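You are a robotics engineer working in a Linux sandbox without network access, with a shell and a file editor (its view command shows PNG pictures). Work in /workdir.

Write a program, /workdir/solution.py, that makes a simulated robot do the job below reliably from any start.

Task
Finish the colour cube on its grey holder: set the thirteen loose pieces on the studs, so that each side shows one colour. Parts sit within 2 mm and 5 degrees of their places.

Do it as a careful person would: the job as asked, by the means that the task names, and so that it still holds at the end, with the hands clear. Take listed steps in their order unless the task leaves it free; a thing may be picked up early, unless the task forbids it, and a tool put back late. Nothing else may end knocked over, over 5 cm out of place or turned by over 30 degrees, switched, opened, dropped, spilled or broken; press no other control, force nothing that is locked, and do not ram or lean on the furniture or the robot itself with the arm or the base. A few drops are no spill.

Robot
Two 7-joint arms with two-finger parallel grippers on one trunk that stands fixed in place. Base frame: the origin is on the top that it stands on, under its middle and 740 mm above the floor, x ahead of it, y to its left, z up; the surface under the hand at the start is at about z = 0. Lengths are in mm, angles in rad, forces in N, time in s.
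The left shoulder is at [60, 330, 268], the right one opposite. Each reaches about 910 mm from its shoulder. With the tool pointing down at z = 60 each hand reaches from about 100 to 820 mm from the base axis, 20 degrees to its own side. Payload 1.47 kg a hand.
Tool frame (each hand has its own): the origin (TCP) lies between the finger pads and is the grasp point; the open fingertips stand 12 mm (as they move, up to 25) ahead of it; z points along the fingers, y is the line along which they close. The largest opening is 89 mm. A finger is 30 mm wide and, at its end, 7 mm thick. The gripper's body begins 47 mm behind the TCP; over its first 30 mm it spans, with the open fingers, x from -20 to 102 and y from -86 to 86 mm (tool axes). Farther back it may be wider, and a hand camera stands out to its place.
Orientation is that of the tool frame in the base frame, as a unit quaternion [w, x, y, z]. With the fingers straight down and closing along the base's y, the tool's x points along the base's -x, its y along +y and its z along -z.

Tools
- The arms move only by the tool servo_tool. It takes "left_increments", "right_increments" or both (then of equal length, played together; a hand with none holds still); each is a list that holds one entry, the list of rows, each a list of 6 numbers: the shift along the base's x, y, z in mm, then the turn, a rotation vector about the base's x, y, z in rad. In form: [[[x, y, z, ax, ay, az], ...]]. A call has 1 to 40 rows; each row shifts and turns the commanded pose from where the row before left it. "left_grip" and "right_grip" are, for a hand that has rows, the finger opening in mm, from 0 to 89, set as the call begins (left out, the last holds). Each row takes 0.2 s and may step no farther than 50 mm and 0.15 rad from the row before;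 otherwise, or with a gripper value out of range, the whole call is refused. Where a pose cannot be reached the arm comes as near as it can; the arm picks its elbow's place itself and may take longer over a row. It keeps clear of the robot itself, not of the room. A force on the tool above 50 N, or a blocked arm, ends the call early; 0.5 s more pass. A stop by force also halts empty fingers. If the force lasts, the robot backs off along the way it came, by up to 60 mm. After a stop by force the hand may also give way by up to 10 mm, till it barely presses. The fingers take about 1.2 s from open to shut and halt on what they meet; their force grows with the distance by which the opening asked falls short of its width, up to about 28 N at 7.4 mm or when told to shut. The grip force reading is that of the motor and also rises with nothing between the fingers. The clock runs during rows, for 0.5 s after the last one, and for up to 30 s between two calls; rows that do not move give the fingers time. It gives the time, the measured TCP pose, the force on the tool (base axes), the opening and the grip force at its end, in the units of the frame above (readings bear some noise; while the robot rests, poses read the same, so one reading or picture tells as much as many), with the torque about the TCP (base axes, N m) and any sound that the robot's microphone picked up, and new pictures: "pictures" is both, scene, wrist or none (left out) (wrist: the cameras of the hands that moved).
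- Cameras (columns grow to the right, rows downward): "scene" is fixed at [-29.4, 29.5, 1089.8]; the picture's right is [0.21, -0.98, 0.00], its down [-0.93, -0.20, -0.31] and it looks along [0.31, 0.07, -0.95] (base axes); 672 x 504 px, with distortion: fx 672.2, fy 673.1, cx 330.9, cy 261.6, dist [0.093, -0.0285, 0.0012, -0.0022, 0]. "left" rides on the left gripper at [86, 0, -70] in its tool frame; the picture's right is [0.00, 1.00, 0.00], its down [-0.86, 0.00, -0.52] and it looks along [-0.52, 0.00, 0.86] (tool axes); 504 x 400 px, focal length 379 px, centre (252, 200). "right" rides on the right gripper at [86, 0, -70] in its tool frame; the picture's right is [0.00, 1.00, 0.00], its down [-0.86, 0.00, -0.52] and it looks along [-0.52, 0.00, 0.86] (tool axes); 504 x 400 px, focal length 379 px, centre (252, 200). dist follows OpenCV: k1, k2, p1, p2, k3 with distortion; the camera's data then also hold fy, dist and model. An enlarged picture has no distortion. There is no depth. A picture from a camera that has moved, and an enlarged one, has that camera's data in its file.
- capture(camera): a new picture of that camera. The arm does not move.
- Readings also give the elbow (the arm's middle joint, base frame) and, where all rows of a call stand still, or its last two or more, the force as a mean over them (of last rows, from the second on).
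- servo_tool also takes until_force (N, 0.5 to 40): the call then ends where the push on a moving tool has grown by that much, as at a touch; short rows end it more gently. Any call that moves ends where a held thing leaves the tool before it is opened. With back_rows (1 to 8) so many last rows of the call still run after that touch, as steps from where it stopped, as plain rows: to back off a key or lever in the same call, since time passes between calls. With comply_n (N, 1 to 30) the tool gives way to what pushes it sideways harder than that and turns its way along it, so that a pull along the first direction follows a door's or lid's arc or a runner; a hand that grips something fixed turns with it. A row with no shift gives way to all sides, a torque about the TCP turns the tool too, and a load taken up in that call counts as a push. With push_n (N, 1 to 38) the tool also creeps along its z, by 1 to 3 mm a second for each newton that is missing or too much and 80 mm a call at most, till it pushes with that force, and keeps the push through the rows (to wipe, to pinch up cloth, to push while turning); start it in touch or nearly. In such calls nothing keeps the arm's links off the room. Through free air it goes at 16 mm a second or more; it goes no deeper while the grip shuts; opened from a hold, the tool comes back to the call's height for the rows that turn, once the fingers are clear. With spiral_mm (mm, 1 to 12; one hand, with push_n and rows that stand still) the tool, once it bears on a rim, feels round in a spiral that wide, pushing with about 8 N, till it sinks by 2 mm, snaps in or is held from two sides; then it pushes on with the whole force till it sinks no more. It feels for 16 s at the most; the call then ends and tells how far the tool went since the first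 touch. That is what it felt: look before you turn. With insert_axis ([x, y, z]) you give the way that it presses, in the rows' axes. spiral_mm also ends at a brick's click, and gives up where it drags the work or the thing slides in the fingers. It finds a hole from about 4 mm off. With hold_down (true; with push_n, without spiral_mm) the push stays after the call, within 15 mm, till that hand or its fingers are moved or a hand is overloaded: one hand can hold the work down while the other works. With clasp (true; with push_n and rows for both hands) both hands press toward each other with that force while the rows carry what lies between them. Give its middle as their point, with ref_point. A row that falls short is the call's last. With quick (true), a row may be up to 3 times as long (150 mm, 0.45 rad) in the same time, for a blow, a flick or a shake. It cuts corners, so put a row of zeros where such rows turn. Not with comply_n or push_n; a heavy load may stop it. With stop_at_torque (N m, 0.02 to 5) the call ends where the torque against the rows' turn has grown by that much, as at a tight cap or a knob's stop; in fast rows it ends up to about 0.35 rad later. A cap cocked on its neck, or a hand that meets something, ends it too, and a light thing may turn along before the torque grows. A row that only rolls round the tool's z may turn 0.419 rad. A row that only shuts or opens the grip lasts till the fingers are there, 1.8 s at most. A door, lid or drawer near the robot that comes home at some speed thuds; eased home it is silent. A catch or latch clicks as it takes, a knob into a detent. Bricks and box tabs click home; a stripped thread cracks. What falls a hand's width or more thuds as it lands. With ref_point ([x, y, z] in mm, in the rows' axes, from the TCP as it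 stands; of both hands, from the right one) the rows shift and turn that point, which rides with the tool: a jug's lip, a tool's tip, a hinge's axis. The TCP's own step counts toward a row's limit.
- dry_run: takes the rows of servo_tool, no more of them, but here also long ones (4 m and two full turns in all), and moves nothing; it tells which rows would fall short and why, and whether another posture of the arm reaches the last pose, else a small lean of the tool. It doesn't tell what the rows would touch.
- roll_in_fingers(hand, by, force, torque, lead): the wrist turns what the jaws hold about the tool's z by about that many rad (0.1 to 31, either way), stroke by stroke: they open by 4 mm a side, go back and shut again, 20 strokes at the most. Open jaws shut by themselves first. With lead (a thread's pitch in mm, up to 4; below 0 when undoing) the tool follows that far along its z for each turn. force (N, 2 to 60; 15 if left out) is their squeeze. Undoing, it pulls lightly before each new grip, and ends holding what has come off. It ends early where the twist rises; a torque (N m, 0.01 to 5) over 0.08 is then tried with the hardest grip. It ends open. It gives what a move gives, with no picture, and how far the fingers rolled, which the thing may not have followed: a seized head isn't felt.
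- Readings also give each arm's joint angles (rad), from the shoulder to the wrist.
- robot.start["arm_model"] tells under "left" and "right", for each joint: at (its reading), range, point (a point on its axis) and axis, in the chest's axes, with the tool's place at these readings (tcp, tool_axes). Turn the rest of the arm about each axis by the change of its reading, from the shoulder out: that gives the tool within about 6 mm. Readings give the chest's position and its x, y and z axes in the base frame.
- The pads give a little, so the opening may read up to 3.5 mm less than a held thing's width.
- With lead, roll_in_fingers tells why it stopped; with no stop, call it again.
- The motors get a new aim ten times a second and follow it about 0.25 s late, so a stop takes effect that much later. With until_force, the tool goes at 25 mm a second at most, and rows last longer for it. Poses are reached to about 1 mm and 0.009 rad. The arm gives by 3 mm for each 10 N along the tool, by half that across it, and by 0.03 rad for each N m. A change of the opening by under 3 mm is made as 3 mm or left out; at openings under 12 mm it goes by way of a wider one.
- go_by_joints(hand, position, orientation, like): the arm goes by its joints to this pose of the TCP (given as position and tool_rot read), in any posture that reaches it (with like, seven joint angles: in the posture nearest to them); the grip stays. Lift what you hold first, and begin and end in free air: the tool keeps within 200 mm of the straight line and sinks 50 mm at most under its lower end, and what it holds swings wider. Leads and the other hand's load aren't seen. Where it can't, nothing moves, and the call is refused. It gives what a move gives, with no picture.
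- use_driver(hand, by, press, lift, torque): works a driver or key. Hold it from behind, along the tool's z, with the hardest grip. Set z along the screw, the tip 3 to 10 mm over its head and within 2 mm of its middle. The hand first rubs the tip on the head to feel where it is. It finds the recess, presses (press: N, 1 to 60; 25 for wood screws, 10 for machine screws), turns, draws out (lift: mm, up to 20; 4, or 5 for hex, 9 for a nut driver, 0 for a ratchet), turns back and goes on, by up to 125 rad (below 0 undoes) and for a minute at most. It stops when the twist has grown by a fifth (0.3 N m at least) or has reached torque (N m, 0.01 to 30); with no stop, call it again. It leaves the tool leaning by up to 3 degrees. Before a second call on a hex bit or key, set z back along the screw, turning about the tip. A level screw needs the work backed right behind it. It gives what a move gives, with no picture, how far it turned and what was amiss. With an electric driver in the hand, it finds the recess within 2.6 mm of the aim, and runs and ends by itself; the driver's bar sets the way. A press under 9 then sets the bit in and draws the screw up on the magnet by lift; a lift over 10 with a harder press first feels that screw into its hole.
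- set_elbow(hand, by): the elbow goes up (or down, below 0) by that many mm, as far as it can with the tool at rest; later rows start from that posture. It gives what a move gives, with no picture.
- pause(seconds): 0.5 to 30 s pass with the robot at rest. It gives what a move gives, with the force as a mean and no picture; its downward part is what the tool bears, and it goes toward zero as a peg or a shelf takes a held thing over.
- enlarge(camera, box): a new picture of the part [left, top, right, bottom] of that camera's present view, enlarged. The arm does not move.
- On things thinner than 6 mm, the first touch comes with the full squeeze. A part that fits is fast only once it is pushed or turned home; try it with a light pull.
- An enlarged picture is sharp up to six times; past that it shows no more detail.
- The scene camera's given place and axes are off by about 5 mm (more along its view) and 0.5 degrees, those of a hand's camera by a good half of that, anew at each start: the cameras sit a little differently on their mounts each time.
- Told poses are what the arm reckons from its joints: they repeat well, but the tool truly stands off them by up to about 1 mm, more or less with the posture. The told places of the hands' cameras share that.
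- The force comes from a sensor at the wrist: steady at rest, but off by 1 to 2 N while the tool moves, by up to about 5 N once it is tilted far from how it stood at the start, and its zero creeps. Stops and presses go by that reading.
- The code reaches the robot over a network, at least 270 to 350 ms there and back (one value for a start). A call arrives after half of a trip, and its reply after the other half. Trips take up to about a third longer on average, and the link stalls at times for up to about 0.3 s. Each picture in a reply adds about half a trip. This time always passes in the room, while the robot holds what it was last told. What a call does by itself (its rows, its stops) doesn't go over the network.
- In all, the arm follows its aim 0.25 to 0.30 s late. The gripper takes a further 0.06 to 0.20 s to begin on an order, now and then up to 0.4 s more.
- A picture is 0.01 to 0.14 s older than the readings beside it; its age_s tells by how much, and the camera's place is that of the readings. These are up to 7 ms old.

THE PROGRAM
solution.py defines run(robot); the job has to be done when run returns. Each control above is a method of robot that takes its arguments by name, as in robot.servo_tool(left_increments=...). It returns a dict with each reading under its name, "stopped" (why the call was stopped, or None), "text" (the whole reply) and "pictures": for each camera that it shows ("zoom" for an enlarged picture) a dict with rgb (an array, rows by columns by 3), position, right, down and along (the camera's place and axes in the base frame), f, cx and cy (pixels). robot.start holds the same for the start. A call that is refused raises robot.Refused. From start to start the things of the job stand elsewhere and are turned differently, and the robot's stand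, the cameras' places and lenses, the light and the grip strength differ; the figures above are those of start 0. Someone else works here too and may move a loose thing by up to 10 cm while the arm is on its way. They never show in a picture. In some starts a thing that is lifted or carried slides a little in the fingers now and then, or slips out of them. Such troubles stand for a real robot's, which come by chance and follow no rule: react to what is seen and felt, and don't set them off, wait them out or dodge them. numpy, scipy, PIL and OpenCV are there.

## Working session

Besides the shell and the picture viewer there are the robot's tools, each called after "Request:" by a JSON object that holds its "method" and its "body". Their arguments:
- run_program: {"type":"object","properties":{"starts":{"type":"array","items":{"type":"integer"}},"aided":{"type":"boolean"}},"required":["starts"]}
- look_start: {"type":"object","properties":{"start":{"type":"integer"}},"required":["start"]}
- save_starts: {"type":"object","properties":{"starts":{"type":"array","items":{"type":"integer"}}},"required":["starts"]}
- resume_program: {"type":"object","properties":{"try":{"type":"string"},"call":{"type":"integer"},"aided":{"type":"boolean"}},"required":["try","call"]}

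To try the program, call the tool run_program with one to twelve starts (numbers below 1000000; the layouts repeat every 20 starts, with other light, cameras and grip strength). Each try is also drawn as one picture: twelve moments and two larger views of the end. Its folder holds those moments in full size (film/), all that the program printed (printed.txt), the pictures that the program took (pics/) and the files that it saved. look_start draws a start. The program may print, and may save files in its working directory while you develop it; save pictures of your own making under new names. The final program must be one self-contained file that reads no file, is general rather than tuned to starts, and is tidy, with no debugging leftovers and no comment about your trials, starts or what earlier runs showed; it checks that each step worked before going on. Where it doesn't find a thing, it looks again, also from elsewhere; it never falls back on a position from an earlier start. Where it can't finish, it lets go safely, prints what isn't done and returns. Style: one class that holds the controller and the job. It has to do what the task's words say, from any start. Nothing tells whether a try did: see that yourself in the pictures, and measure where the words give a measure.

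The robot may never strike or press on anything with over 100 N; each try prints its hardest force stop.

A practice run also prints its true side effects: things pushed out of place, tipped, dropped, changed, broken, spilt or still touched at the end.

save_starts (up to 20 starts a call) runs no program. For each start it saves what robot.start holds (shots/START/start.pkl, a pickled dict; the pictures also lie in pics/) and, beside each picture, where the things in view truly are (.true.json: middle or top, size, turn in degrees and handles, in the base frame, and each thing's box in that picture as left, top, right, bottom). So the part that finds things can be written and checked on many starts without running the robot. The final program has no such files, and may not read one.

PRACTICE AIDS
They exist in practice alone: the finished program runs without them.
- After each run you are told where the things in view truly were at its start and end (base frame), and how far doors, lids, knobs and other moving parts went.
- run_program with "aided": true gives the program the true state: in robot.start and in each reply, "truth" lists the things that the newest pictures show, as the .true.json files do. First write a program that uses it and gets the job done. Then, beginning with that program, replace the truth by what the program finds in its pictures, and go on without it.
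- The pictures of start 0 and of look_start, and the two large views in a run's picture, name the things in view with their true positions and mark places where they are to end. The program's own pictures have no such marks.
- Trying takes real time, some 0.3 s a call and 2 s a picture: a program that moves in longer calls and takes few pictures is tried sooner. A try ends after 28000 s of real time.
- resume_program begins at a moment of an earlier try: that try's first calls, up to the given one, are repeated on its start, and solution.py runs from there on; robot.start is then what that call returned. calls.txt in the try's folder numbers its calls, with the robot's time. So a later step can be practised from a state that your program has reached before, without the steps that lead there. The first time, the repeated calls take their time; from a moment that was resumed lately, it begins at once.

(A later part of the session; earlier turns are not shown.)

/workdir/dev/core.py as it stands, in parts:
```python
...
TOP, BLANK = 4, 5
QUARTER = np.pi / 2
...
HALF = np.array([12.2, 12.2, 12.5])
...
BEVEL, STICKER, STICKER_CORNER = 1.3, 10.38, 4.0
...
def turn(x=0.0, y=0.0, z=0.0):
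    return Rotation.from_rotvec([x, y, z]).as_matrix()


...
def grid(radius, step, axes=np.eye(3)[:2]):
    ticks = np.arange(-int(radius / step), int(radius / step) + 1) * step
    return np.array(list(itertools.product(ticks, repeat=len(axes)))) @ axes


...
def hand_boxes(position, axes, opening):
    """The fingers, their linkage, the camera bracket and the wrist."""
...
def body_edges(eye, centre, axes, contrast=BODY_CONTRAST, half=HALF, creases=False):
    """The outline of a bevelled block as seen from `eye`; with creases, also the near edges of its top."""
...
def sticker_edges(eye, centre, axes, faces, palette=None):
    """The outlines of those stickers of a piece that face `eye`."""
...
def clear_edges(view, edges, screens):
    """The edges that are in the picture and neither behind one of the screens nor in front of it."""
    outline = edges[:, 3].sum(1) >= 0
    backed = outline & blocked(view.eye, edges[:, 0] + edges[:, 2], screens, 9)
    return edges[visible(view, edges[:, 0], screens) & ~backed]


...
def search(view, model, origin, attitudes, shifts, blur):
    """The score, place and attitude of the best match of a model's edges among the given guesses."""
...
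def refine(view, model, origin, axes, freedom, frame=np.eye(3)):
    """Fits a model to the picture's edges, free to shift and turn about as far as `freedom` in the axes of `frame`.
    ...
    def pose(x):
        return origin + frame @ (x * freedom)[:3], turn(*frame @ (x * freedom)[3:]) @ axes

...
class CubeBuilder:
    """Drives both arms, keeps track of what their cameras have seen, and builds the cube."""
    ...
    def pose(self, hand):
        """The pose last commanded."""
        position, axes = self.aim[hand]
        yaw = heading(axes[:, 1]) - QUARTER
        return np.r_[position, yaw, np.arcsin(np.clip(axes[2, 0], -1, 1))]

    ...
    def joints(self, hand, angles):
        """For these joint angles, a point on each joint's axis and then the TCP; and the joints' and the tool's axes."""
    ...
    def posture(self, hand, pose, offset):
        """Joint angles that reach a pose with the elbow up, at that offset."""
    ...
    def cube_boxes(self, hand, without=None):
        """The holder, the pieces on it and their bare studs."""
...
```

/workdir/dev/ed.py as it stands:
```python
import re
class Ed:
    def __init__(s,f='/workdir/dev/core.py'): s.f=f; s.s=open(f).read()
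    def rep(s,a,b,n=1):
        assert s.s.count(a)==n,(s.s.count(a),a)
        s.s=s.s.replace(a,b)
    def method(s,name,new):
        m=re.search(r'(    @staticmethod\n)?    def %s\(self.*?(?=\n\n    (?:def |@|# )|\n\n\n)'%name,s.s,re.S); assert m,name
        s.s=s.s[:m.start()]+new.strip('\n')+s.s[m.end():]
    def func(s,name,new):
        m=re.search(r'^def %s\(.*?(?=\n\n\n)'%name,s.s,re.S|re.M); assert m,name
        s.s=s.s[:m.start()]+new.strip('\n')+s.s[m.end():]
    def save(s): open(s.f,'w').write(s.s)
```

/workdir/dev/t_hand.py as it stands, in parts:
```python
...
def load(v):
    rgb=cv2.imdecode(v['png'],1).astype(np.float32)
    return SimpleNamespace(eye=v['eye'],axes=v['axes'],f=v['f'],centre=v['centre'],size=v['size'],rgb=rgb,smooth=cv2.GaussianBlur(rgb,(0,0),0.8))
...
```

```bash
cd /workdir && cat > dev/t_park.py <<'E'
import sys,pickle; sys.path.insert(0,'/workdir/dev')
from core import *
np.set_printoptions(precision=2,suppress=True,linewidth=200)
moves,free,st=pickle.load(open('/workdir/runs/014_start9/moves.pkl','rb'))
S=pickle.load(open('/workdir/shots/9/start.pkl','rb'))
me=CubeBuilder(SimpleNamespace(start=S)); me.free=free
def reach(a):
    p,x=me.joints('left',a); return p[3,1]+150*x[3,1]+50*np.linalg.norm(x[3,::2])
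L=[m for m in moves if m['hand']=='left']
for m in L[-8:]: print(m['n'],m['name'],m['who'][:3],m['pos'],np.array(m['after']),round(reach(m['after'])))
a0=np.array(L[-1]['after']); p,x=me.joints('left',a0); me.aim['left']=(p[7],x[7:].T); here=me.pose('left'); print(here)
t=me.posture('left',here,-110); print('tuck',t,np.round([reach(x) for x in np.linspace(a0,t,8)]))
for goal in ([360,330,360,np.pi,0],[460,198,360,np.pi,0]):
  for off in (0,-50,-95,-140):
    a=me.posture('left',np.array(goal,float),off); print(goal[:3],off,a,np.round([reach(x) for x in np.linspace(a0,a,8)]),np.round([reach(x) for x in np.linspace(t,a,8)]))
E
python3 dev/t_park.py;  awk -F'[][ ]' '$2>=283 && $2<=530' runs/014_start9/trace.txt | grep "examine\|pick (\|observed\|perched" | cut -c1-150 | head -70
```

```text
526 servo_tool ['grip', 'pick', 'handle'] [286.6, 52.8, 34.9] [-0.01  0.07  0.87  2.65 -0.14  0.44  1.67] 426
528 servo_tool ['move', 'travel', 'set_down'] [268.1, 56.4, 50.6] [-0.14 -1.22  1.72  2.88 -1.18 -0.12  2.78] 275
529 servo_tool ['move', 'set_down', 'handle'] [268.0, 55.9, 30.7] [-0.16 -1.31  1.82  2.85 -1.12 -0.18  2.83] 253
530 servo_tool ['grip', 'set_down', 'handle'] [268.0, 55.9, 30.7] [-0.16 -1.31  1.82  2.85 -1.12 -0.18  2.83] 253
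531 servo_tool ['move', 'set_down', 'handle'] [228.7, 63.6, 51.8] [ 0.04 -0.9   1.72  2.92 -1.1   0.22  2.72] 310
533 servo_tool ['move', 'swing', 'survey'] [229.6, 64.6, 225.2] [-0.68  0.94  2.48  2.92 -1.46  1.77  2.24] 427
534 go_by_joints ['swing', 'survey', 'advance'] [530.0, 210.0, 280.2] [ 1.62  0.13 -1.44  1.86  0.14  1.26  0.93] 439
535 servo_tool ['grip', 'survey', 'advance'] [529.8, 209.9, 279.9] [ 1.62  0.13 -1.44  1.86  0.14  1.26  0.93] 439
[530.04 209.99 280.37  -2.36   0.  ]
tuck [ 1.65  0.43 -1.62  1.84  0.44  1.34  0.7 ] [439. 428. 417. 407. 396. 386. 375. 364.]
[360, 330, 360] 0 [ 0.   -0.6   0.    2.2   0.    1.54  0.  ] [439. 469. 499. 523. 536. 535. 516. 480.] [364. 407. 448. 483. 514. 526. 515. 480.]
[360, 330, 360] -50 [-0.31 -0.61  0.21  2.2   0.12  1.55 -0.14] [439. 470. 500. 522. 527. 513. 480. 437.] [364. 409. 452. 487. 511. 511. 483. 437.]
[360, 330, 360] -95 [-0.58 -0.66  0.38  2.19  0.23  1.58 -0.27] [439. 473. 504. 523. 521. 495. 452. 394.] [364. 412. 458. 494. 511. 498. 457. 394.]
[360, 330, 360] -140 [-0.83 -0.74  0.53  2.18  0.35  1.63 -0.41] [439. 476. 509. 525. 514. 476. 418. 345.] [364. 417. 466. 503. 511. 483. 425. 345.]
[460, 198, 360] 0 [ 0.32 -0.19 -0.    1.87  0.    1.47  0.32] [439. 451. 464. 476. 486. 492. 493. 489.] [364. 388. 413. 438. 460. 478. 488. 489.]
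[460, 198, 360] -50 [-0.45 -0.25  0.66  1.86  0.15  1.48  0.18] [439. 455. 471. 483. 487. 482. 467. 444.] [364. 393. 425. 453. 473. 480. 470. 444.]
[460, 198, 360] -95 [-0.86 -0.39  0.96  1.86  0.31  1.52  0.04] [439. 461. 481. 492. 488. 468. 436. 397.] [364. 401. 439. 468. 482. 473. 443. 397.]
[460, 198, 360] -140 [-1.11 -0.56  1.06  1.84  0.48  1.59 -0.11] [439. 468. 493. 501. 485. 449. 400. 345.] [364. 409. 452. 480. 485. 459. 409. 345.]
[288 540]   examine [ 148.2 -121.    12.6] [ 147.3 -121.1   12.4] U,,,,. 0.98 edge [-0.3  0.1 -0.4] yaw 102.0 tilt 90
[289 540]   examine [105.6 -75.4  12.5] [106.2 -75.4  12.3] .,,,,U 1.0 edge [-0.2 -0.6 -0.3] yaw -145.0 tilt 0
[290 540]   examine [ 102.3 -354.3   12.5] NONE q 0.26 corn [ 85.7 112.3  -0.5] yaw 47.0 tilt 0
[291 540]   examine [  33.3 -287.1   12.5] NONE q 0.3 corn [154.7  45.1  -0.5] yaw 47.0 tilt 0
[292 540]   examine [  33.3 -287.1   12.5] NONE q 0.26 corn [154.7  45.1  -0.5] yaw 47.0 tilt 0
[292 540] observed 7 known 5 of 7 chance 3.03
[298 557]   examine [ 147.3 -121.1   12.4] [ 147.1 -121.6   12.3] UU,,,.,.. 0.98 edge [-0.1  0.6 -0.3] yaw 102.0 tilt 90
[299 557]   examine [106.2 -75.4  12.3] [105.6 -75.2  11.9] .,,,.,UU 1.0 edge [ 0.4 -0.8  0.1] yaw -145.0 tilt 0
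[299 557] observed 7 known 5 of 7 chance 2.36
[302 563]   examine [ 147.1 -121.6   12.3] [ 146.8 -121.2   12.5] UU,.,,.,... 0.76 edge [ 0.2  0.2 -0.5] yaw 102.0 tilt 90
[303 563]   examine [105.6 -75.2  11.9] [105.7 -76.2  11.7] ..,.,,.,UUU 0.93 edge [0.3 0.2 0.3] yaw -145.0 tilt 0
[303 563] observed 7 known 5 of 7 chance 2.16
[306 569]   examine [ 146.8 -121.2   12.5] [ 146.2 -121.3   12.5] UUU,..,,.,.... 1.0 edge [ 0.8  0.3 -0.5] yaw 102.0 tilt 90
[307 569]   examine [-27.  -62.5  12.5] NONE q 0.33 corn [103.   -3.5  -0.5] yaw -51.0 tilt 0
[307 569] observed 7 known 5 of 7 chance 1.94
[310 574]   examine [105.7 -76.2  11.7] [105.1 -75.4  11.4] ..,.,,..,UUUU 1.0 edge [ 0.9 -0.6  0.6] yaw -145.0 tilt 0
[310 574] observed 7 known 5 of 7 chance 1.89
[313 579]   examine [  43.6 -375.    12.5] NONE q 0.24 corn [144.4 133.   -0.5] yaw 47.0 tilt 0
[314 579]   examine [ -18.  -338.1   12.5] NONE q 0.33 corn [206.   96.1  -0.5] yaw 47.0 tilt 0
[314 579] observed 7 known 5 of 7 chance 1.65
[317 587] observed 7 known 5 of 7 chance 1.56
[320 591]   examine [-33.7  34.8  12.5] NONE q 0.41 corn [ 109.7 -100.8   -0.5] yaw -51.0 tilt 0
[320 591] observed 7 known 5 of 7 chance 1.38
[322 596] observed 7 known 5 of 7 chance 1.34
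[324 600] observed 7 known 5 of 7 chance 1.32
[326 604] observed 7 known 5 of 7 chance 1.28
[328 608] observed 7 known 5 of 7 chance 1.27
[330 613] observed 7 known 5 of 7 chance 1.26
[332 617] observed 7 known 5 of 7 chance 1.26
[335 627]   examine [ 146.2 -121.3   12.5] [ 146.2 -121.6   12.5] UUU,..,.,.,..... 1.0 edge [ 0.8  0.6 -0.5] yaw 102.0 tilt 90
[338 633] pick (None, 'left', 2, (0, 0)) [ 142.3 -122.2   34.5] True [-4.  0. 22.] 0
[344 646]   examine [283.8  52.3  12.5] [283.8  52.4  12.5] ,,,.,. 1.0 edge [-0.8  0.6 -0.5] yaw -141.0 tilt 90
[349 654]   examine [283.8  52.4  12.5] [284.4  54.2  12.4] .,,,..,.. 0.96 edge [-1.4 -1.2 -0.4] yaw -141.0 tilt 90
[349 654] observed 7 known 5 of 7 chance 1.25
[352 662]   examine [284.4  54.2  12.4] [284.2  52.2  12.2] .,,.,..,... 0.74 edge [-1.2  0.8 -0.2] yaw -141.0 tilt 90
[353 662]   examine [508.8  44.1  12.5] NONE q 0.15 corn [-120.8 -142.1   -0.5] yaw -140.0 tilt 0
[353 662] observed 7 known 5 of 7 chance 1.25
[356 670]   examine [284.2  52.2  12.2] [283.6  54.   12.1] ..,,.,...,.... 0.98 edge [-0.6 -1.  -0.1] yaw -141.0 tilt 90
[356 670] observed 7 known 5 of 7 chance 1.25
[359 676]   examine [283.6  54.   12.1] [284.   52.3  12.1] ..,,..,...,..... 0.91 edge [-1.   0.7 -0.1] yaw -141.0 tilt 90
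[360 676]   examine [506.4  43.6  12.5] NONE q 0.26 corn [-118.4 -141.6   -0.5] yaw -140.0 tilt 0
[360 676] observed 7 known 5 of 7 chance 1.24
[363 682]   examine [550.7  46.1  12.5] NONE q 0.3 corn [-162.7 -144.1   -0.5] yaw -140.0 tilt 0
[363 682] observed 7 known 5 of 7 chance 1.24
[367 693] observed 7 known 5 of 7 chance 1.24
[370 698]   examine [509.4  46.6  12.5] NONE q 0.3 corn [-121.4 -144.6   -0.5] yaw -140.0 tilt 0
[371 698]   examine [626.1  64.2  12.5] NONE q 0.2 corn [-238.1 -162.2   -0.5] yaw -140.0 tilt 0
[371 698] observed 7 known 5 of 7 chance 1.24
[374 704]   examine [  97.9 -365.8   12.5] NONE q 0.28 corn [ 90.1 123.8  -0.5] yaw 47.0 tilt 0
[375 704]   examine [  85.2 -369.6   12.5] NONE q 0.28 corn [102.8 127.6  -0.5] yaw 47.0 tilt 0
[376 704]   examine [ 499.1 -275.4   12.5] NONE q 0.37 corn [-170.1   66.4   -0.5] yaw -124.0 tilt 0
[376 704] observed 7 known 5 of 7 chance 1.08
[378 711] observed 7 known 5 of 7 chance 1.08
[382 718]   examine [503.9  45.   12.5] NONE q 0.44 corn [-115.9 -143.    -0.5] yaw -140.0 tilt 0
[382 718] observed 7 known 5 of 7 chance 1.07
[385 722]   examine [504.   38.7  12.5] NONE q 0.43 corn [-116.  -136.7   -0.5] yaw -140.0 tilt 0
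[385 722] observed 7 known 5 of 7 chance 1.07
[387 727] observed 7 known 5 of 7 chance 1.07
[390 731]   examine [ 496.4 -342.5   12.5] NONE q 0.37 edge [-194.4   50.5   -0.5] yaw 149.0 tilt 0
[391 731]   examine [ 496.2 -279.5   12.5] NONE q 0.3 corn [-167.2   70.5   -0.5] yaw -124.0 tilt 0
[391 731] observed 7 known 5 of 7 chance 1.07
[393 738] observed 7 known 5 of 7 chance 1.07
[396 746]   examine [105.1 -75.4  11.4] [105.7 -76.   12. ] ..,.,,...,UUUUU 1.0 edge [ 0.3 -0.  -0. ] yaw -145.0 tilt 0
[399 752] pick (None, 'left', 3, (0, 0)) [108.3 -77.9  33.4] True [-4.  0. 22.] 0.3
[407 768]   examine [331.9 123.5  12.5] [331.2 123.8  12.5] ,,,.,U 1.0 edge [-0.2  0.2 -0.5] yaw -127.0 tilt 0
[412 777]   examine [331.2 123.8  12.5] [331.  125.3  12.2] .,,,..,UU 0.96 edge [ 0.  -1.3 -0.2] yaw -127.0 tilt 0
[412 777] observed 7 known 5 of 7 chance 1.07
[415 785]   examine [331.  125.3  12.2] [332.2 123.8  12.3] .,,T,..,UUU 1.0 edge [-1.2  0.2 -0.3] yaw -127.0 tilt 0
[416 785]   examine [507.9  43.9  12.5] NONE q 0.24 corn [-119.9 -141.9   -0.5] yaw -140.0 tilt 0
[416 785] observed 7 known 6 of 7 chance 1.07
```

```bash
cd /workdir && grep -n "DROP\|pick (\|set_down \[\|inspect\|perched\|inhand.*None" runs/014_start10/trace.txt | cut -c1-170 | head -50; echo; grep -n "DROP\|pick (\|set_down \[\|inspect \|perched\|inhand.*None" runs/014_start17/trace.txt | cut -c1-170 | head -30; cat dev/fits.py
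```

```text
111:[111 190] pick ((1, 1, 1), 'right', 1, None) [125.  167.1  42.2] None [ 0.  0. 30.] 0
115:[114 197] pick ((1, 1, 1), 'right', 0, None) [125.  167.1  42.2] None [ 0.  0. 30.] 0
122:[121 215] pick ((1, 1, 1), 'left', 0, (-0.35, -0.35)) [129.2 156.6  31.5] True [-4.  0. 22.] 0
128:[127 227] set_down [356.  209.3  75.4] True
134:[133 238] pick ((1, 1, 1), 'left', 0, None) [330.9 219.4  42.7] True [ 0.  0. 30.] 0
136:[135 241] DROP at [ -5.8  25.3 123.7] built 0
164:[158 291] pick ((1, 1, 1), 'left', 4, (-0.35, 0.87)) [251.1 -16.8  31.8] True [-4.  0. 22.] 0.3
170:[164 308] set_down [305.7 180.3  65.3] True
191:[182 348] pick ((1, 1, 1), 'left', 1, None) [327.3 212.7  41.9] True [ 0.  0. 30.] 0
217:[205 394] pick ((1, -1, 1), 'right', 0, None) [ 393.2 -171.7   42.3] True [ 0.  0. 30.] 0
219:[207 400] DROP at [ 28.7 -25.  124.2] built 1
251:[233 455] pick ((1, -1, 1), 'left', 2, (0, 0)) [506.3  15.2  34.2] False [-4.  0. 22.] 0.3
257:[239 468] pick ((1, -1, 1), 'left', 2, (-0.35, -0.35)) [500.7  15.3  39.7] True [ 0.  0. 29.] 0.3
263:[245 482] set_down [356.2 209.3  85.9] True
281:[261 513] pick ((1, -1, 1), 'left', 4, (0, 1.08)) [325.7 216.4  35.3] True [-4.  0. 22.] 0
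289:[269 529] set_down [344.2 276.5  52.8] True
305:[283 562] pick ((1, -1, 1), 'left', 3, None) [333.3 225.3  41.9] True [ 0.  0. 30.] 0
307:[285 569] DROP at [ 67.7 -25.6 123.8] built 1
377:[339 694]    move/travel/inspect left [417.5, 41.3, 164.9] o 88.8 F [0.0, 0.6, 0.7]  
380:[342 700]    move/travel/inspect left [337.2, 121.3, 165.1] o 88.8 F [0.3, 0.5, 1.1]  
382:[345 710]    move/travel/inspect left [258.2, 42.4, 165.6] o 88.8 F [0.4, 0.1, 0.8]  
384:[346 710]   perched [506.8  -7.5   2. ] tilt 1.73 q 0.63 corn [-15.8   3.5  10. ] yaw 133.0 tilt 0
385:[348 716]    move/travel/inspect left [339.3, -38.2, 164.8] o 88.8 F [0.1, 0.6, 0.9]  
388:[349 716]   perched [506.8  -7.5   2. ] tilt 1.73 q 0.63 corn [-15.8   3.5  10. ] yaw 133.0 tilt 0
389:[349 716] inspect 0 of 1
391:[352 727]   perched [506.8  -7.5   2. ] tilt 1.73 q 0.63 corn [-15.8   3.5  10. ] yaw 133.0 tilt 0
393:[352 727] pick (None, 'left', 0, (0.35, 0.35)) [471.2  -2.5  34.2] False [-4.  0. 22.] 0
394:[354 730]    move/travel/inspect left [418.1, 42.2, 165.0] o 88.8 F [-0.1, 0.5, 0.5]  
397:[355 730]   perched [506.8  -7.5   2. ] tilt 1.73 q 0.63 corn [-15.8   3.5  10. ] yaw 133.0 tilt 0
398:[357 736]    move/travel/inspect left [338.0, 123.1, 164.7] o 88.8 F [0.2, 0.6, 0.9]  
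400:[358 736]   perched [506.8  -7.5   2. ] tilt 1.73 q 0.63 corn [-15.8   3.5  10. ] yaw 133.0 tilt 0
401:[360 746]    move/travel/inspect left [259.3, 43.1, 165.0] o 88.8 F [-0.2, 0.8, 0.5]  
403:[361 746]   perched [506.8  -7.5   2. ] tilt 1.73 q 0.63 corn [-15.8   3.5  10. ] yaw 133.0 tilt 0
404:[363 752]    move/travel/inspect left [339.6, -37.0, 165.2] o 88.8 F [0.2, 0.7, 0.9]  
407:[364 752]   perched [506.8  -7.5   2. ] tilt 1.73 q 0.63 corn [-15.8   3.5  10. ] yaw 133.0 tilt 0
408:[364 752] inspect 0 of 1
413:[369 763] pick (None, 'left', 2, (0, 0)) [500.5 -10.6  30. ] False [-7.  0. 28.] -0.3
486:[427 889]   perched [418.7 -19.6  14.3] tilt 41.35 q 0.96 stud [-0.7 -4.4 -0.3] yaw 41.0 tilt 139
488:[428 889]   perched [418.7 -19.6  14.3] tilt 41.35 q 0.96 stud [-0.7 -4.4 -0.3] yaw 41.0 tilt 139
490:[429 889]   perched [418.7 -19.6  14.3] tilt 41.35 q 0.96 stud [-0.7 -4.4 -0.3] yaw 41.0 tilt 139
492:[430 889]   perched [418.7 -19.6  14.3] tilt 41.35 q 0.96 stud [-0.7 -4.4 -0.3] yaw 41.0 tilt 139
495:[432 900]    move/travel/inspect right [418.5, 40.2, 165.4] o 88.8 F [0.3, -0.3, -0.2]  
498:[433 900]   perched [418.7 -19.6  14.3] tilt 41.35 q 0.96 stud [-0.7 -4.4 -0.3] yaw 41.0 tilt 139
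499:[433 900]   perched [357.7  13.8  20.6] tilt 3.35 q 0.66 stud [ 6.3 51.2 38.4] yaw -90.0 tilt 0
500:[435 906]    move/travel/inspect right [338.4, 119.3, 165.6] o 88.8 F [0.3, -0.6, -0.5]  
502:[436 906]   perched [418.7 -19.6  14.3] tilt 41.35 q 0.96 stud [-0.7 -4.4 -0.3] yaw 41.0 tilt 139
503:[436 906]   perched [357.7  13.8  20.6] tilt 3.35 q 0.66 stud [ 6.3 51.2 38.4] yaw -90.0 tilt 0
504:[438 912]    move/travel/inspect right [259.3, 38.8, 165.1] o 88.8 F [0.2, -0.6, -0.6]  
506:[439 912]   perched [418.7 -19.6  14.3] tilt 41.35 q 0.96 stud [-0.7 -4.4 -0.3] yaw 41.0 tilt 139
507:[439 912]   perched [357.7  13.8  20.6] tilt 3.35 q 0.66 stud [ 6.3 51.2 38.4] yaw -90.0 tilt 0

104:[106 178] pick ((1, 1, 1), 'right', 0, None) [422.  111.8  42.4] True [ 0.  0. 30.] 0
128:[127 213] pick ((1, -1, 1), 'right', 0, None) [ 365.1 -349.2   42.3] True [ 0.  0. 30.] 0
130:[129 217] DROP at [ 23.3  29.2 124.2] built 1
173:[160 289]    move/travel/inspect right [419.8, -60.5, 164.9] o 88.4 F [-0.2, 0.5, -0.2]  
176:[163 294]    move/travel/inspect right [340.8, 19.9, 164.9] o 88.4 F [0.1, 0.7, -0.6]  
178:[166 299]    move/travel/inspect right [259.8, -59.7, 164.5] o 88.4 F [0.0, 0.5, -0.3]  
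180:[167 299]   perched [322.8 -87.8  16.4] tilt 3.99 q 0.67 stud [41.2 52.8 42.6] yaw -90.0 tilt 0
181:[169 309]    move/travel/inspect right [339.7, -138.7, 164.9] o 88.4 F [-0.4, 0.4, -0.3]  
184:[170 309]   perched [322.8 -87.8  16.4] tilt 3.99 q 0.67 stud [41.2 52.8 42.6] yaw -90.0 tilt 0
185:[170 309] inspect 0 of 1
210:[189 365]    move/travel/inspect right [419.7, -61.0, 165.0] o 88.4 F [-0.5, 0.4, 0.2]  
213:[192 370]    move/travel/inspect right [340.7, 19.5, 164.5] o 88.4 F [-0.1, 0.4, -0.3]  
215:[195 375]    move/travel/inspect right [260.6, -59.9, 164.8] o 88.4 F [-0.5, 0.7, 0.0]  
217:[196 375]   perched [323.6 -32.6  14.8] tilt 4.15 q 0.61 stud [40.4 -2.4 44.2] yaw -90.0 tilt 0
218:[196 375]   perched [323.7 -88.   14.5] tilt 3.87 q 0.73 stud [40.3 53.  44.5] yaw -90.0 tilt 0
219:[198 385]    move/travel/inspect right [339.7, -139.0, 164.4] o 88.4 F [-0.3, 0.4, -0.2]  
222:[199 385]   perched [323.6 -32.6  14.8] tilt 4.15 q 0.61 stud [40.4 -2.4 44.2] yaw -90.0 tilt 0
223:[199 385]   perched [323.7 -88.   14.5] tilt 3.87 q 0.73 stud [40.3 53.  44.5] yaw -90.0 tilt 0
224:[199 385] inspect 0 of 1
226:[201 393]    swing/travel/inspect right [419.6, -59.7, 225.1] o 88.4 F [-0.3, 0.4, 0.1]  
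227:[203 394]    move/travel/inspect right [419.5, -60.3, 165.5] o 88.4 F [0.0, 0.8, 0.5]  
230:[204 394]   perched [323.7 -88.   14.5] tilt 3.87 q 0.73 stud [40.3 53.  44.5] yaw -90.0 tilt 0
231:[206 399]    move/travel/inspect right [339.5, 20.1, 164.6] o 88.4 F [-0.5, 0.8, 0.0]  
233:[207 399]   perched [323.7 -88.   14.5] tilt 3.87 q 0.73 stud [40.3 53.  44.5] yaw -90.0 tilt 0
234:[209 404]    move/travel/inspect right [259.6, -58.9, 165.4] o 88.4 F [-0.2, 0.4, 0.3]  
236:[210 404]   perched [323.7 -88.   14.5] tilt 3.87 q 0.73 stud [40.3 53.  44.5] yaw -90.0 tilt 0
237:[212 414]    move/travel/inspect right [339.2, -138.3, 164.9] o 88.4 F [-0.5, 0.6, -0.1]  
240:[213 414]   perched [323.7 -88.   14.5] tilt 3.87 q 0.73 stud [40.3 53.  44.5] yaw -90.0 tilt 0
241:[213 414]   perched [367.1 -76.2  15.5] tilt 4.0 q 0.67 stud [-3.1 41.2 43.5] yaw -90.0 tilt 0
242:[213 414] inspect 0 of 1
import pickle,sys,cv2,numpy as np,glob
# usage: fits.py 'runs/glob' who cols [filter expr on (n,q)]
who=sys.argv[2].split(','); cols=int(sys.argv[3]); w=1500//cols; cond=sys.argv[4] if len(sys.argv)>4 else 'True'; ims=[]
for d in sorted(glob.glob(sys.argv[1])):
    V,F=pickle.load(open(d+'/views.pkl','rb'))
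    for name,n,q,i,P in F:
        if name in who and eval(cond):
            im=cv2.imdecode(V[i]['png'],1)[...,::-1].astype(np.float32); im=np.clip(255*(im/np.percentile(im,99.5))**.7,0,255).astype(np.uint8); k=w/im.shape[1]
            im=cv2.resize(im,(w,int(im.shape[0]*k)),interpolation=cv2.INTER_AREA)
            for p in P: cv2.circle(im,tuple(np.round(((p+.5)*k-.5)*16).astype(int).tolist()),14,(0,255,0),-1,cv2.LINE_AA,4)
            cv2.putText(im,f"{d.split('start')[1]}:{n} q{q:.2f}",(3,14),0,.45,(0,255,255),1); ims.append(im)
print(len(ims)); ims=ims[:cols*cols]; h=ims[0].shape[0]; ims=[cv2.resize(i,(w,h)) for i in ims]
while len(ims)%cols: ims.append(0*ims[0])
cv2.imwrite('view/a.png',np.vstack([np.hstack(ims[k:k+cols]) for k in range(0,len(ims),cols)]))
```

```bash
cd /workdir && awk -F'[][ ]' '($2>=207 && $2<=246) || ($2>=286 && $2<=338)' runs/014_start10/trace.txt | grep "examine\|pick\|perched" | cut -c1-170 | head -60;  grep -n "pick (\|set_down \[" runs/014_start10/trace.txt | cut -c1-170 | sed -n 14,40p; python3 dev/fits.py 'runs/014_start10' examine 6 '207<n<246 or 286<n<338'
```

```text
[215 413]   examine [510.4  17.6  12.5] [510.4  17.6  12.4] ,,,,T 0.83 stud [-0.4  3.4 -0.4] yaw 88.0 tilt 90
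[218 418]   examine [510.4  17.6  12.4] [511.6  19.3  12.3] ,,.,.,TT 0.72 stud [-1.6  1.7 -0.3] yaw 88.0 tilt 90
[222 428]   examine [511.6  19.3  12.3] [510.2  16.1  12.2] ,.,..,.,TTT 0.8 stud [-0.2  4.9 -0.2] yaw 88.0 tilt 90
[223 428]   examine [475.4  -4.1  12.6] [474.7  -3.7  12.4] ,P,,,U 1.0 corn [ 0.3  1.7 -0.4] yaw -178.0 tilt 0
[226 438]   examine [223.1 -88.9  12.5] [223.6 -88.3  12.6] P,TT,,,UUU 1.0 corn [ 0.4 -0.7 -0.6] yaw 136.0 tilt 0
[227 438]   examine [474.7  -3.7  12.4] [475.   -2.4  12.2] ,P,.,,UU 0.93 corn [-0.   0.4 -0.2] yaw -178.0 tilt 0
[229 449]    move/travel/pick left [507.1, 14.9, 79.3] o 35.3 F [0.2, 0.6, 0.5]  
[230 449]   examine [510.2  16.1  12.2] [510.3  17.6  12.5] ,.,...,.,TTTT 0.91 stud [-0.3  3.4 -0.5] yaw 88.0 tilt 90
[231 451]    move/pick/handle left [507.0, 16.5, 57.0] o 35.3 F [0.2, 0.3, 0.3]  
[232 454]    move/pick/handle left [507.2, 16.7, 38.6] o 35.3 F [-0.2, 1.1, 1.5] stopped in row 5 (left hand): the force on the tool changed by as much as was asked; the 
[233 455]    move/pick/handle left [505.4, 16.4, 79.0] o 35.3 F [0.1, 0.5, 0.8]  
[233 455] pick ((1, -1, 1), 'left', 2, (0, 0)) [506.3  15.2  34.2] False [-4.  0. 22.] 0.3
[235 462]    move/travel/pick left [485.5, 11.2, 82.0] o 35.3 F [0.1, 0.9, 0.3]  
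[236 462]   examine [510.3  17.6  12.5] [509.7  15.5  12.6] ,.,....,.,TTTTT 0.72 stud [ 0.3  3.5 -0.6] yaw 93.0 tilt 90
[237 464]    move/pick/handle left [492.8, 9.6, 61.0] o 35.3 F [0.5, 0.3, 1.0]  
[238 466]    move/pick/handle left [499.9, 12.0, 40.4] o 35.3 F [-0.1, 0.7, 0.4]  
[239 468]    grip/pick/handle left [500.0, 11.7, 40.6] o 25.2 F [0.3, 0.8, 3.1]  
[239 468] pick ((1, -1, 1), 'left', 2, (-0.35, -0.35)) [500.7  15.3  39.7] True [ 0.  0. 29.] 0.3
[245 482]   examine [332.3 219.1  12.5] [330.2 220.1  13.5] ,,,.,T 0.83 stud [-3.2 -3.1 -1.5] yaw -112.0 tilt 90
[293 583]   examine [419.3 -22.2  12.6] NONE q 0.56 stud [-1.3 -1.8  1.4] yaw 41.0 tilt 139
[294 583]   examine [ 556.  -144.4   12.5] NONE q 0.46 corn [-65.  140.4  -0.5] yaw 133.0 tilt 0
[297 589]   examine [419.7 -21.4  12.6] [419.7 -21.6  12.9] ,,,,. 0.69 stud [-1.7 -2.4  1.1] yaw 41.0 tilt 139
[300 595]   examine [419.7 -21.6  12.9] NONE q 0.24 stud [-1.7 -2.4  1.1] yaw 41.0 tilt 139
[303 601]   examine [420.7 -25.7  12.5] NONE q 0.26 stud [-2.7  1.7  1.5] yaw 41.0 tilt 139
[304 601]   examine [210.8  17.1  12.5] [211.1  17.3  12.4] .,,,,U 1.0 plai [ 1.9  0.7 -0.4] yaw -161.0 tilt 0
[305 601]   examine [ 545.9 -128.9   12.5] NONE q 0.17 corn [-54.9 124.9  -0.5] yaw 133.0 tilt 0
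[308 608]   examine [422.6 -19.7  12.5] NONE q 0.46 stud [-4.6 -4.3  1.5] yaw 41.0 tilt 139
[317 634]   examine [417.3 -26.   12.5] NONE q 0.39 stud [0.7 2.  1.5] yaw 41.0 tilt 139
[321 642]   examine [ 323.3 -482.4   12.5] NONE q 0.31 edge [  4.7 228.4  -0.5] yaw 129.0 tilt 0
[322 642]   examine [ 300.9 -568.1   12.5] NONE q 0.31 edge [ 27.1 314.1  -0.5] yaw 129.0 tilt 0
[325 649]   examine [ 549.6 -207.7   12.5] NONE q 0.5 corn [-58.6 203.7  -0.5] yaw 133.0 tilt 0
[326 649]   examine [ 688.7 -204.9   12.5] NONE q 0.31 corn [-197.7  200.9   -0.5] yaw 133.0 tilt 0
[336 682]   examine [535.6 186.7  12.5] NONE q 0.52 edge [-117.6   64.3   -0.5] yaw 97.0 tilt 0
[337 682]   examine [539.8  48.3  12.5] NONE q 0.52 corn [-48.8 -52.3  -0.5] yaw 133.0 tilt 0
289:[269 529] set_down [344.2 276.5  52.8] True
305:[283 562] pick ((1, -1, 1), 'left', 3, None) [333.3 225.3  41.9] True [ 0.  0. 30.] 0
393:[352 727] pick (None, 'left', 0, (0.35, 0.35)) [471.2  -2.5  34.2] False [-4.  0. 22.] 0
413:[369 763] pick (None, 'left', 2, (0, 0)) [500.5 -10.6  30. ] False [-7.  0. 28.] -0.3
518:[447 934] pick (None, 'right', 0, (0, 0)) [422.4 -18.1  36.3] True [-4.  0. 22.] -0.3
525:[453 945] set_down [ 334.5 -138.8   81.4] True
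1173:[892 2067] pick ((-1, 1, 1), 'left', 1, None) [275.  138.8  41.9] True [ 0.  0. 30.] 0
1213:[927 2143] pick ((0, 0, 2), 'left', 0, None) [212.2  18.   42.4] True [ 0.  0. 30.] 0
24
```

View /workdir/view/a.png

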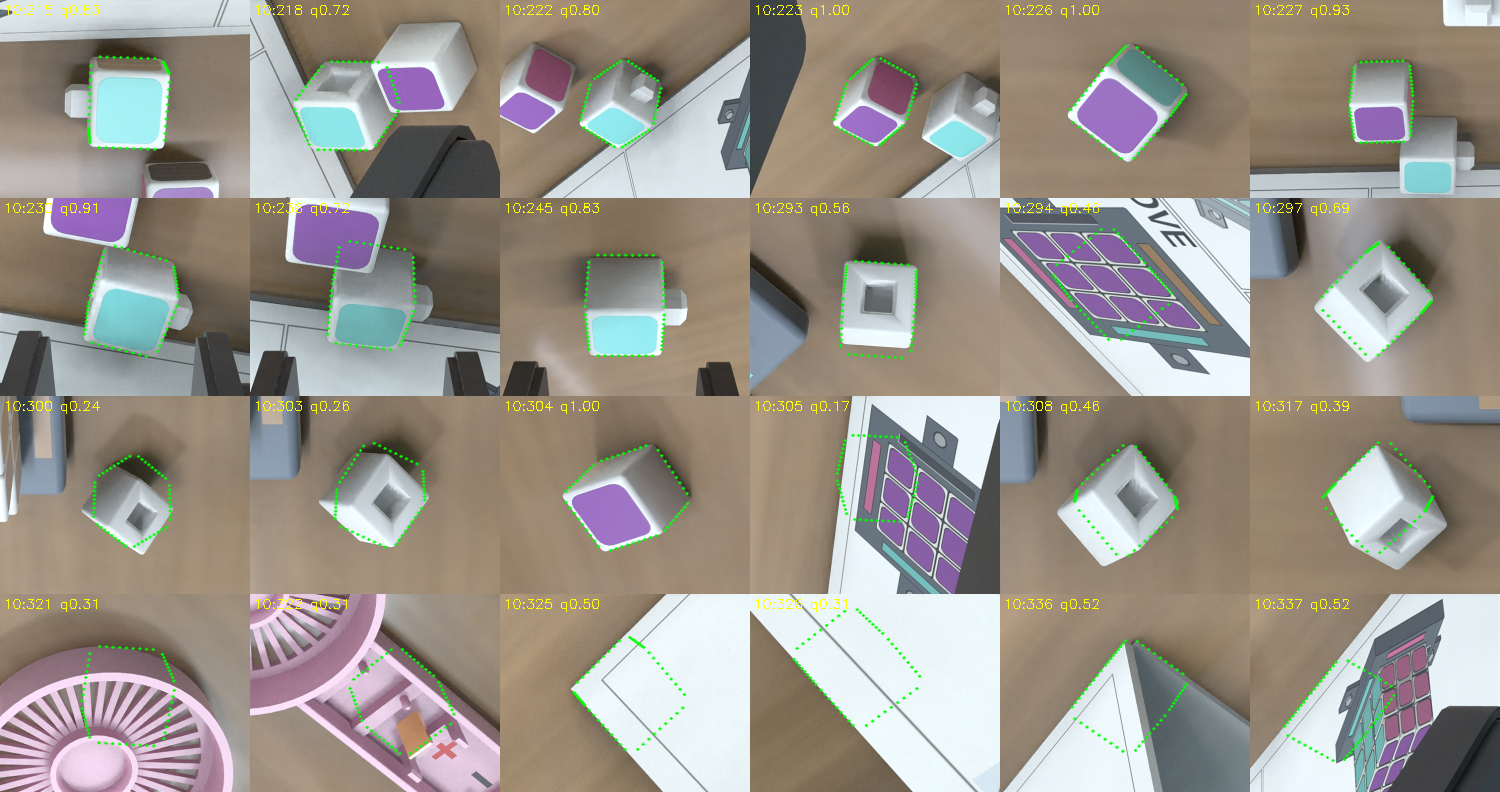

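```bash
cd /workdir && sed -n 1,14p dev/t_hand.py && python3 - <<'E'
import sys; sys.path.insert(0,'dev')
from ed import Ed
e=Ed()
e.func("fit_loose_piece",'''
def resting_height(tilt):
    return (HALF[2] - BEVEL) * (np.cos(tilt) + abs(np.sin(tilt))) + BEVEL


def fit_loose_piece(view, centre, screens, tilts=(0.0,)):
    """Score, support, middle and axes of a piece that rests on the table near `centre`, at about one of these tilts."""
    def outline(place, axes):
        return clear_edges(view, body_edges(view.eye, place, axes), screens)

    def marks(place, axes):
        return clear_edges(view, np.concatenate([body_edges(view.eye, place, axes, creases=True),
                                                 sticker_edges(view.eye, place, axes, [TOP])]), screens)

    matches = []
    for tilt in tilts:
        attitudes = [turn(z=QUARTER * k / 12) @ turn(x=tilt) for k in range(48 if tilt else 12)]
        place = np.r_[centre[:2], resting_height(tilt)]
        matches.append(search(view, outline if tilt else marks, place, attitudes, grid(12, 1.0), 0.7))
    score, centre, axes = max(matches, key=lambda match: match[0])
    lean = 0.08 if any(tilts) else 0.003
    return (score, *refine(view, outline, centre, axes, np.array([5, 5, 0.3, lean, lean, 0.3])))
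''')
e.save()
E
cat > dev/t_tilt.py <<'E'
import sys,pickle,time,glob; sys.path.insert(0,'/workdir/dev')
from core import *
from multiprocessing import Pool
np.set_printoptions(precision=1,suppress=True,linewidth=200)
def load(v):
    rgb=cv2.imdecode(v['png'],1).astype(np.float32)
    return SimpleNamespace(rgb=rgb,smooth=cv2.GaussianBlur(rgb,(0,0),0.8),eye=v['eye'],axes=v['axes'],f=v['f'],centre=v['centre'],size=v['size'])
def job(a):
    d,v,q=a; view=load(v); me=CubeBuilder.__new__(CubeBuilder); me.cube={'h':v['cube']}; me.built=v['built']
    screens=hand_boxes(*v['tool'],v['opening'])[:6]+me.cube_boxes('h'); t=time.time()
    sc,sup,c,ax=fit_loose_piece(view,v['args'][0],screens,(0.3,0.52,0.72))
    T=[t for t in v['truth'] or [] if 'piece' in t['name']]; tt=min(T,key=lambda t:np.linalg.norm(t['centre']-c)) if T else dict(centre=np.zeros(3),tilt=0)
    return d,v['n'],q,sc,sup,c,np.degrees(np.arccos(np.abs(ax[2]).max())),np.linalg.norm(tt['centre']-c),tt['tilt'],time.time()-t
J=[]
for d in sorted(glob.glob(sys.argv[1])):
    V,F=pickle.load(open(d+'/views.pkl','rb'))
    J+=[(d[-2:],V[i],q) for name,n,q,i,P in F if name=='examine' and q<0.9]
print(len(J))
R=Pool(8).map(job,J); pickle.dump(R,open('/tmp/tilt.pkl','wb'))
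for name,sel in (('ghost',lambda r:r[7]>20),('flat',lambda r:r[7]<=20 and r[8]%90<5 or r[7]<=20 and r[8]%90>85),('tilted',lambda r:r[7]<=20 and 5<=r[8]%90<=85)):
    X=sorted([r for r in R if sel(r)],key=lambda r:-r[4]); print(name,len(X))
    for r in (X[:10] if name!='tilted' else X[::max(1,len(X)//25)]): print('  ',r[0],r[1],'flat %.2f score %.2f sup %.2f'%r[2:5],r[5],'tilt %.0f d %.1f true %.0f t %.1f'%r[6:])
E
nproc; OMP_NUM_THREADS=1 OPENBLAS_NUM_THREADS=1 python3 dev/t_tilt.py 'runs/014_start*'
```

```text
import sys,pickle,glob; sys.path.insert(0,'/workdir/dev')
from core import *
np.set_printoptions(precision=2,suppress=True,linewidth=200)
def load(v):
    rgb=cv2.imdecode(v['png'],1).astype(np.float32)
    return SimpleNamespace(eye=v['eye'],axes=v['axes'],f=v['f'],centre=v['centre'],size=v['size'],rgb=rgb,smooth=cv2.GaussianBlur(rgb,(0,0),0.8))
if __name__=='__main__':
  R=[]
  for d in sorted(glob.glob(sys.argv[1])):
    V,F=pickle.load(open(d+'/views.pkl','rb'))
    pal=np.array(eval([l for l in open(d+'/trace.txt') if 'palette' in l][0].split('palette')[1]))/100
    for v in V:
        if 'look_in_hand' not in v['who']: continue
        cell,face,hold=[v['locals'][k] for k in('cell','face','hold')]
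2
494
ghost 379
   11 381 flat 0.59 score 0.82 sup 0.86 [245.3   5.9  16.6] tilt 28 d 61.8 true 0 t 1.8
   17 460 flat 0.18 score 0.56 sup 0.83 [ 305.8 -744.9   16.6] tilt 31 d 393.1 true 0 t 2.6
   11 831 flat 0.79 score 0.60 sup 0.75 [ 180.4 -132.1   17.1] tilt 44 d 71.4 true 0 t 2.7
   17 997 flat 0.52 score 0.52 sup 0.69 [ 565.5 -257.3   16.6] tilt 30 d 187.8 true 0 t 3.4
   10 325 flat 0.50 score 0.60 sup 0.67 [ 546.1 -207.5   15.3] tilt 16 d 210.8 true 0 t 4.1
   17 572 flat 0.35 score 0.38 sup 0.63 [ 307.4 -746.3   17.1] tilt 42 d 394.9 true 0 t 3.9
   10 430 flat 0.48 score 0.42 sup 0.61 [555.4 -99.6  16.6] tilt 30 d 114.0 true 0 t 4.1
   10 542 flat 0.43 score 0.45 sup 0.61 [ 267.4 -481.5   17. ] tilt 45 d 235.5 true 0 t 4.1
   10 840 flat 0.50 score 0.47 sup 0.61 [ 564.4 -210.1   15.3] tilt 20 d 217.5 true 0 t 4.2
   11 434 flat 0.44 score 0.33 sup 0.61 [-28.1  40.4  17.1] tilt 45 d 163.1 true 0 t 4.0
flat 82
   10 245 flat 0.83 score 0.73 sup 0.98 [330.8 219.8  15.1] tilt 12 d 5.7 true 90 t 4.2
   16 271 flat 0.52 score 0.78 sup 0.96 [209.9 181.6  16.8] tilt 31 d 6.0 true 90 t 4.0
   10 70 flat 0.78 score 0.85 sup 0.91 [274.2 136.5  15.3] tilt 23 d 2.9 true 0 t 4.2
   11 55 flat 0.83 score 0.64 sup 0.89 [227.3  75.9  16.7] tilt 41 d 4.8 true 0 t 3.8
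   11 729 flat 0.81 score 0.74 sup 0.89 [285.1 146.4  16.5] tilt 33 d 4.8 true 90 t 4.2
   11 530 flat 0.67 score 0.71 sup 0.87 [284.3 147.6  16.5] tilt 33 d 4.9 true 90 t 4.1
   16 50 flat 0.87 score 0.74 sup 0.87 [368.7  84.8  16.6] tilt 33 d 4.7 true 0 t 3.9
   16 65 flat 0.72 score 0.60 sup 0.87 [478.  110.9  15.2] tilt 14 d 3.9 true 0 t 4.0
   11 521 flat 0.81 score 0.80 sup 0.85 [282.7 146.   16.5] tilt 34 d 4.8 true 90 t 4.2
   17 69 flat 0.83 score 0.75 sup 0.85 [140.6 -80.1  15.3] tilt 16 d 1.9 true 0 t 4.1
tilted 33
   10 293 flat 0.56 score 0.84 sup 1.00 [419.5 -22.1  17.2] tilt 42 d 4.1 true 139 t 4.0
   10 297 flat 0.69 score 0.64 sup 1.00 [419.5 -21.7  17.3] tilt 41 d 4.3 true 139 t 4.1
   10 409 flat 0.54 score 0.75 sup 1.00 [419.2 -21.5  16.9] tilt 40 d 4.0 true 139 t 4.1
   10 453 flat 0.54 score 0.79 sup 1.00 [ 331.3 -140.6   17.6] tilt 42 d 4.9 true 139 t 4.1
   10 529 flat 0.30 score 0.74 sup 1.00 [ 330.9 -141.3   17. ] tilt 41 d 3.9 true 139 t 4.1
   10 1013 flat 0.35 score 0.85 sup 1.00 [ 331.4 -142.    16.6] tilt 42 d 3.6 true 139 t 4.2
   10 1019 flat 0.30 score 0.76 sup 1.00 [ 330.6 -141.4   17. ] tilt 41 d 3.8 true 139 t 4.1
   10 1049 flat 0.30 score 0.76 sup 1.00 [ 331.8 -140.2   16.9] tilt 41 d 4.9 true 139 t 4.0
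   10 1088 flat 0.46 score 0.86 sup 1.00 [ 333.  -141.    16.5] tilt 41 d 5.1 true 139 t 3.9
   10 317 flat 0.39 score 0.74 sup 0.98 [420.  -22.3  17. ] tilt 44 d 4.0 true 139 t 4.0
   10 388 flat 0.70 score 0.67 sup 0.98 [419.2 -22.   17.2] tilt 41 d 4.0 true 139 t 4.2
   10 524 flat 0.46 score 0.84 sup 0.98 [ 331.8 -139.9   16.9] tilt 41 d 5.1 true 139 t 4.3
   10 532 flat 0.46 score 0.80 sup 0.98 [ 329.7 -142.1   17.1] tilt 42 d 3.3 true 139 t 4.1
   10 964 flat 0.28 score 0.75 sup 0.98 [ 330.7 -140.4   16.9] tilt 41 d 4.2 true 139 t 4.1
   10 1041 flat 0.63 score 0.81 sup 0.98 [ 332.3 -140.5   16.6] tilt 42 d 4.9 true 139 t 4.2
   10 380 flat 0.30 score 0.73 sup 0.96 [419.9 -22.1  17. ] tilt 42 d 4.0 true 139 t 3.9
   10 554 flat 0.33 score 0.82 sup 0.96 [ 330.6 -139.6   16.6] tilt 40 d 4.6 true 139 t 4.0
   10 809 flat 0.44 score 0.85 sup 0.96 [ 332.8 -141.5   16.6] tilt 41 d 4.8 true 139 t 4.3
   10 1044 flat 0.22 score 0.71 sup 0.96 [ 329.8 -141.4   17.2] tilt 42 d 3.7 true 139 t 3.9
   10 1093 flat 0.46 score 0.85 sup 0.96 [ 331.6 -140.1   16.5] tilt 41 d 4.7 true 139 t 4.0
   10 521 flat 0.22 score 0.83 sup 0.94 [ 331.3 -141.9   16.8] tilt 42 d 3.8 true 139 t 4.0
   10 958 flat 0.48 score 0.84 sup 0.94 [ 331.  -141.2   16.5] tilt 41 d 3.7 true 139 t 4.0
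   10 1052 flat 0.28 score 0.57 sup 0.94 [ 332.7 -139.8   17.1] tilt 42 d 5.8 true 139 t 4.0
   10 383 flat 0.41 score 0.76 sup 0.93 [420.9 -20.8  16.5] tilt 42 d 5.0 true 139 t 4.2
   10 303 flat 0.26 score 0.72 sup 0.91 [419.4 -22.5  17. ] tilt 41 d 3.7 true 139 t 4.1
   10 398 flat 0.28 score 0.71 sup 0.91 [419.6 -22.6  17. ] tilt 42 d 3.7 true 139 t 4.0
   10 300 flat 0.24 score 0.66 sup 0.87 [419.4 -23.1  17.2] tilt 42 d 3.6 true 139 t 3.9
   10 815 flat 0.39 score 0.82 sup 0.87 [ 332.7 -140.8   16.9] tilt 41 d 5.2 true 139 t 4.1
   10 395 flat 0.20 score 0.67 sup 0.85 [419.4 -23.1  17.2] tilt 42 d 3.6 true 139 t 3.9
   10 308 flat 0.46 score 0.72 sup 0.80 [419.5 -22.   16.5] tilt 27 d 3.5 true 139 t 4.2
   10 821 flat 0.44 score 0.67 sup 0.59 [ 326.6 -144.2   17.1] tilt 43 d 4.1 true 139 t 4.2
   10 375 flat 0.23 score 0.46 sup 0.33 [415.2 -16.   15.3] tilt 14 d 8.6 true 139 t 3.5
   10 427 flat 0.23 score 0.46 sup 0.12 [403.7 -15.2  17.1] tilt 41 d 17.1 true 139 t 2.8
```

```bash
cd /workdir && python3 - <<'E'
import pickle
R=pickle.load(open('/tmp/tilt.pkl','rb'))
S=[(r[0].replace('t',''),r[1]) for r in R if (r[7]<=20 and not 5<=r[8]%90<=85 and r[2]<0.75) or (r[7]>20 and r[4]>0.7)]
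print(len(S)); open('/tmp/sel','w').write(repr(S))
E
python3 dev/fits.py 'runs/014_start*' examine 7 "(d.split('start')[1],n) in $(cat /tmp/sel)"
```

```text
25
25
```

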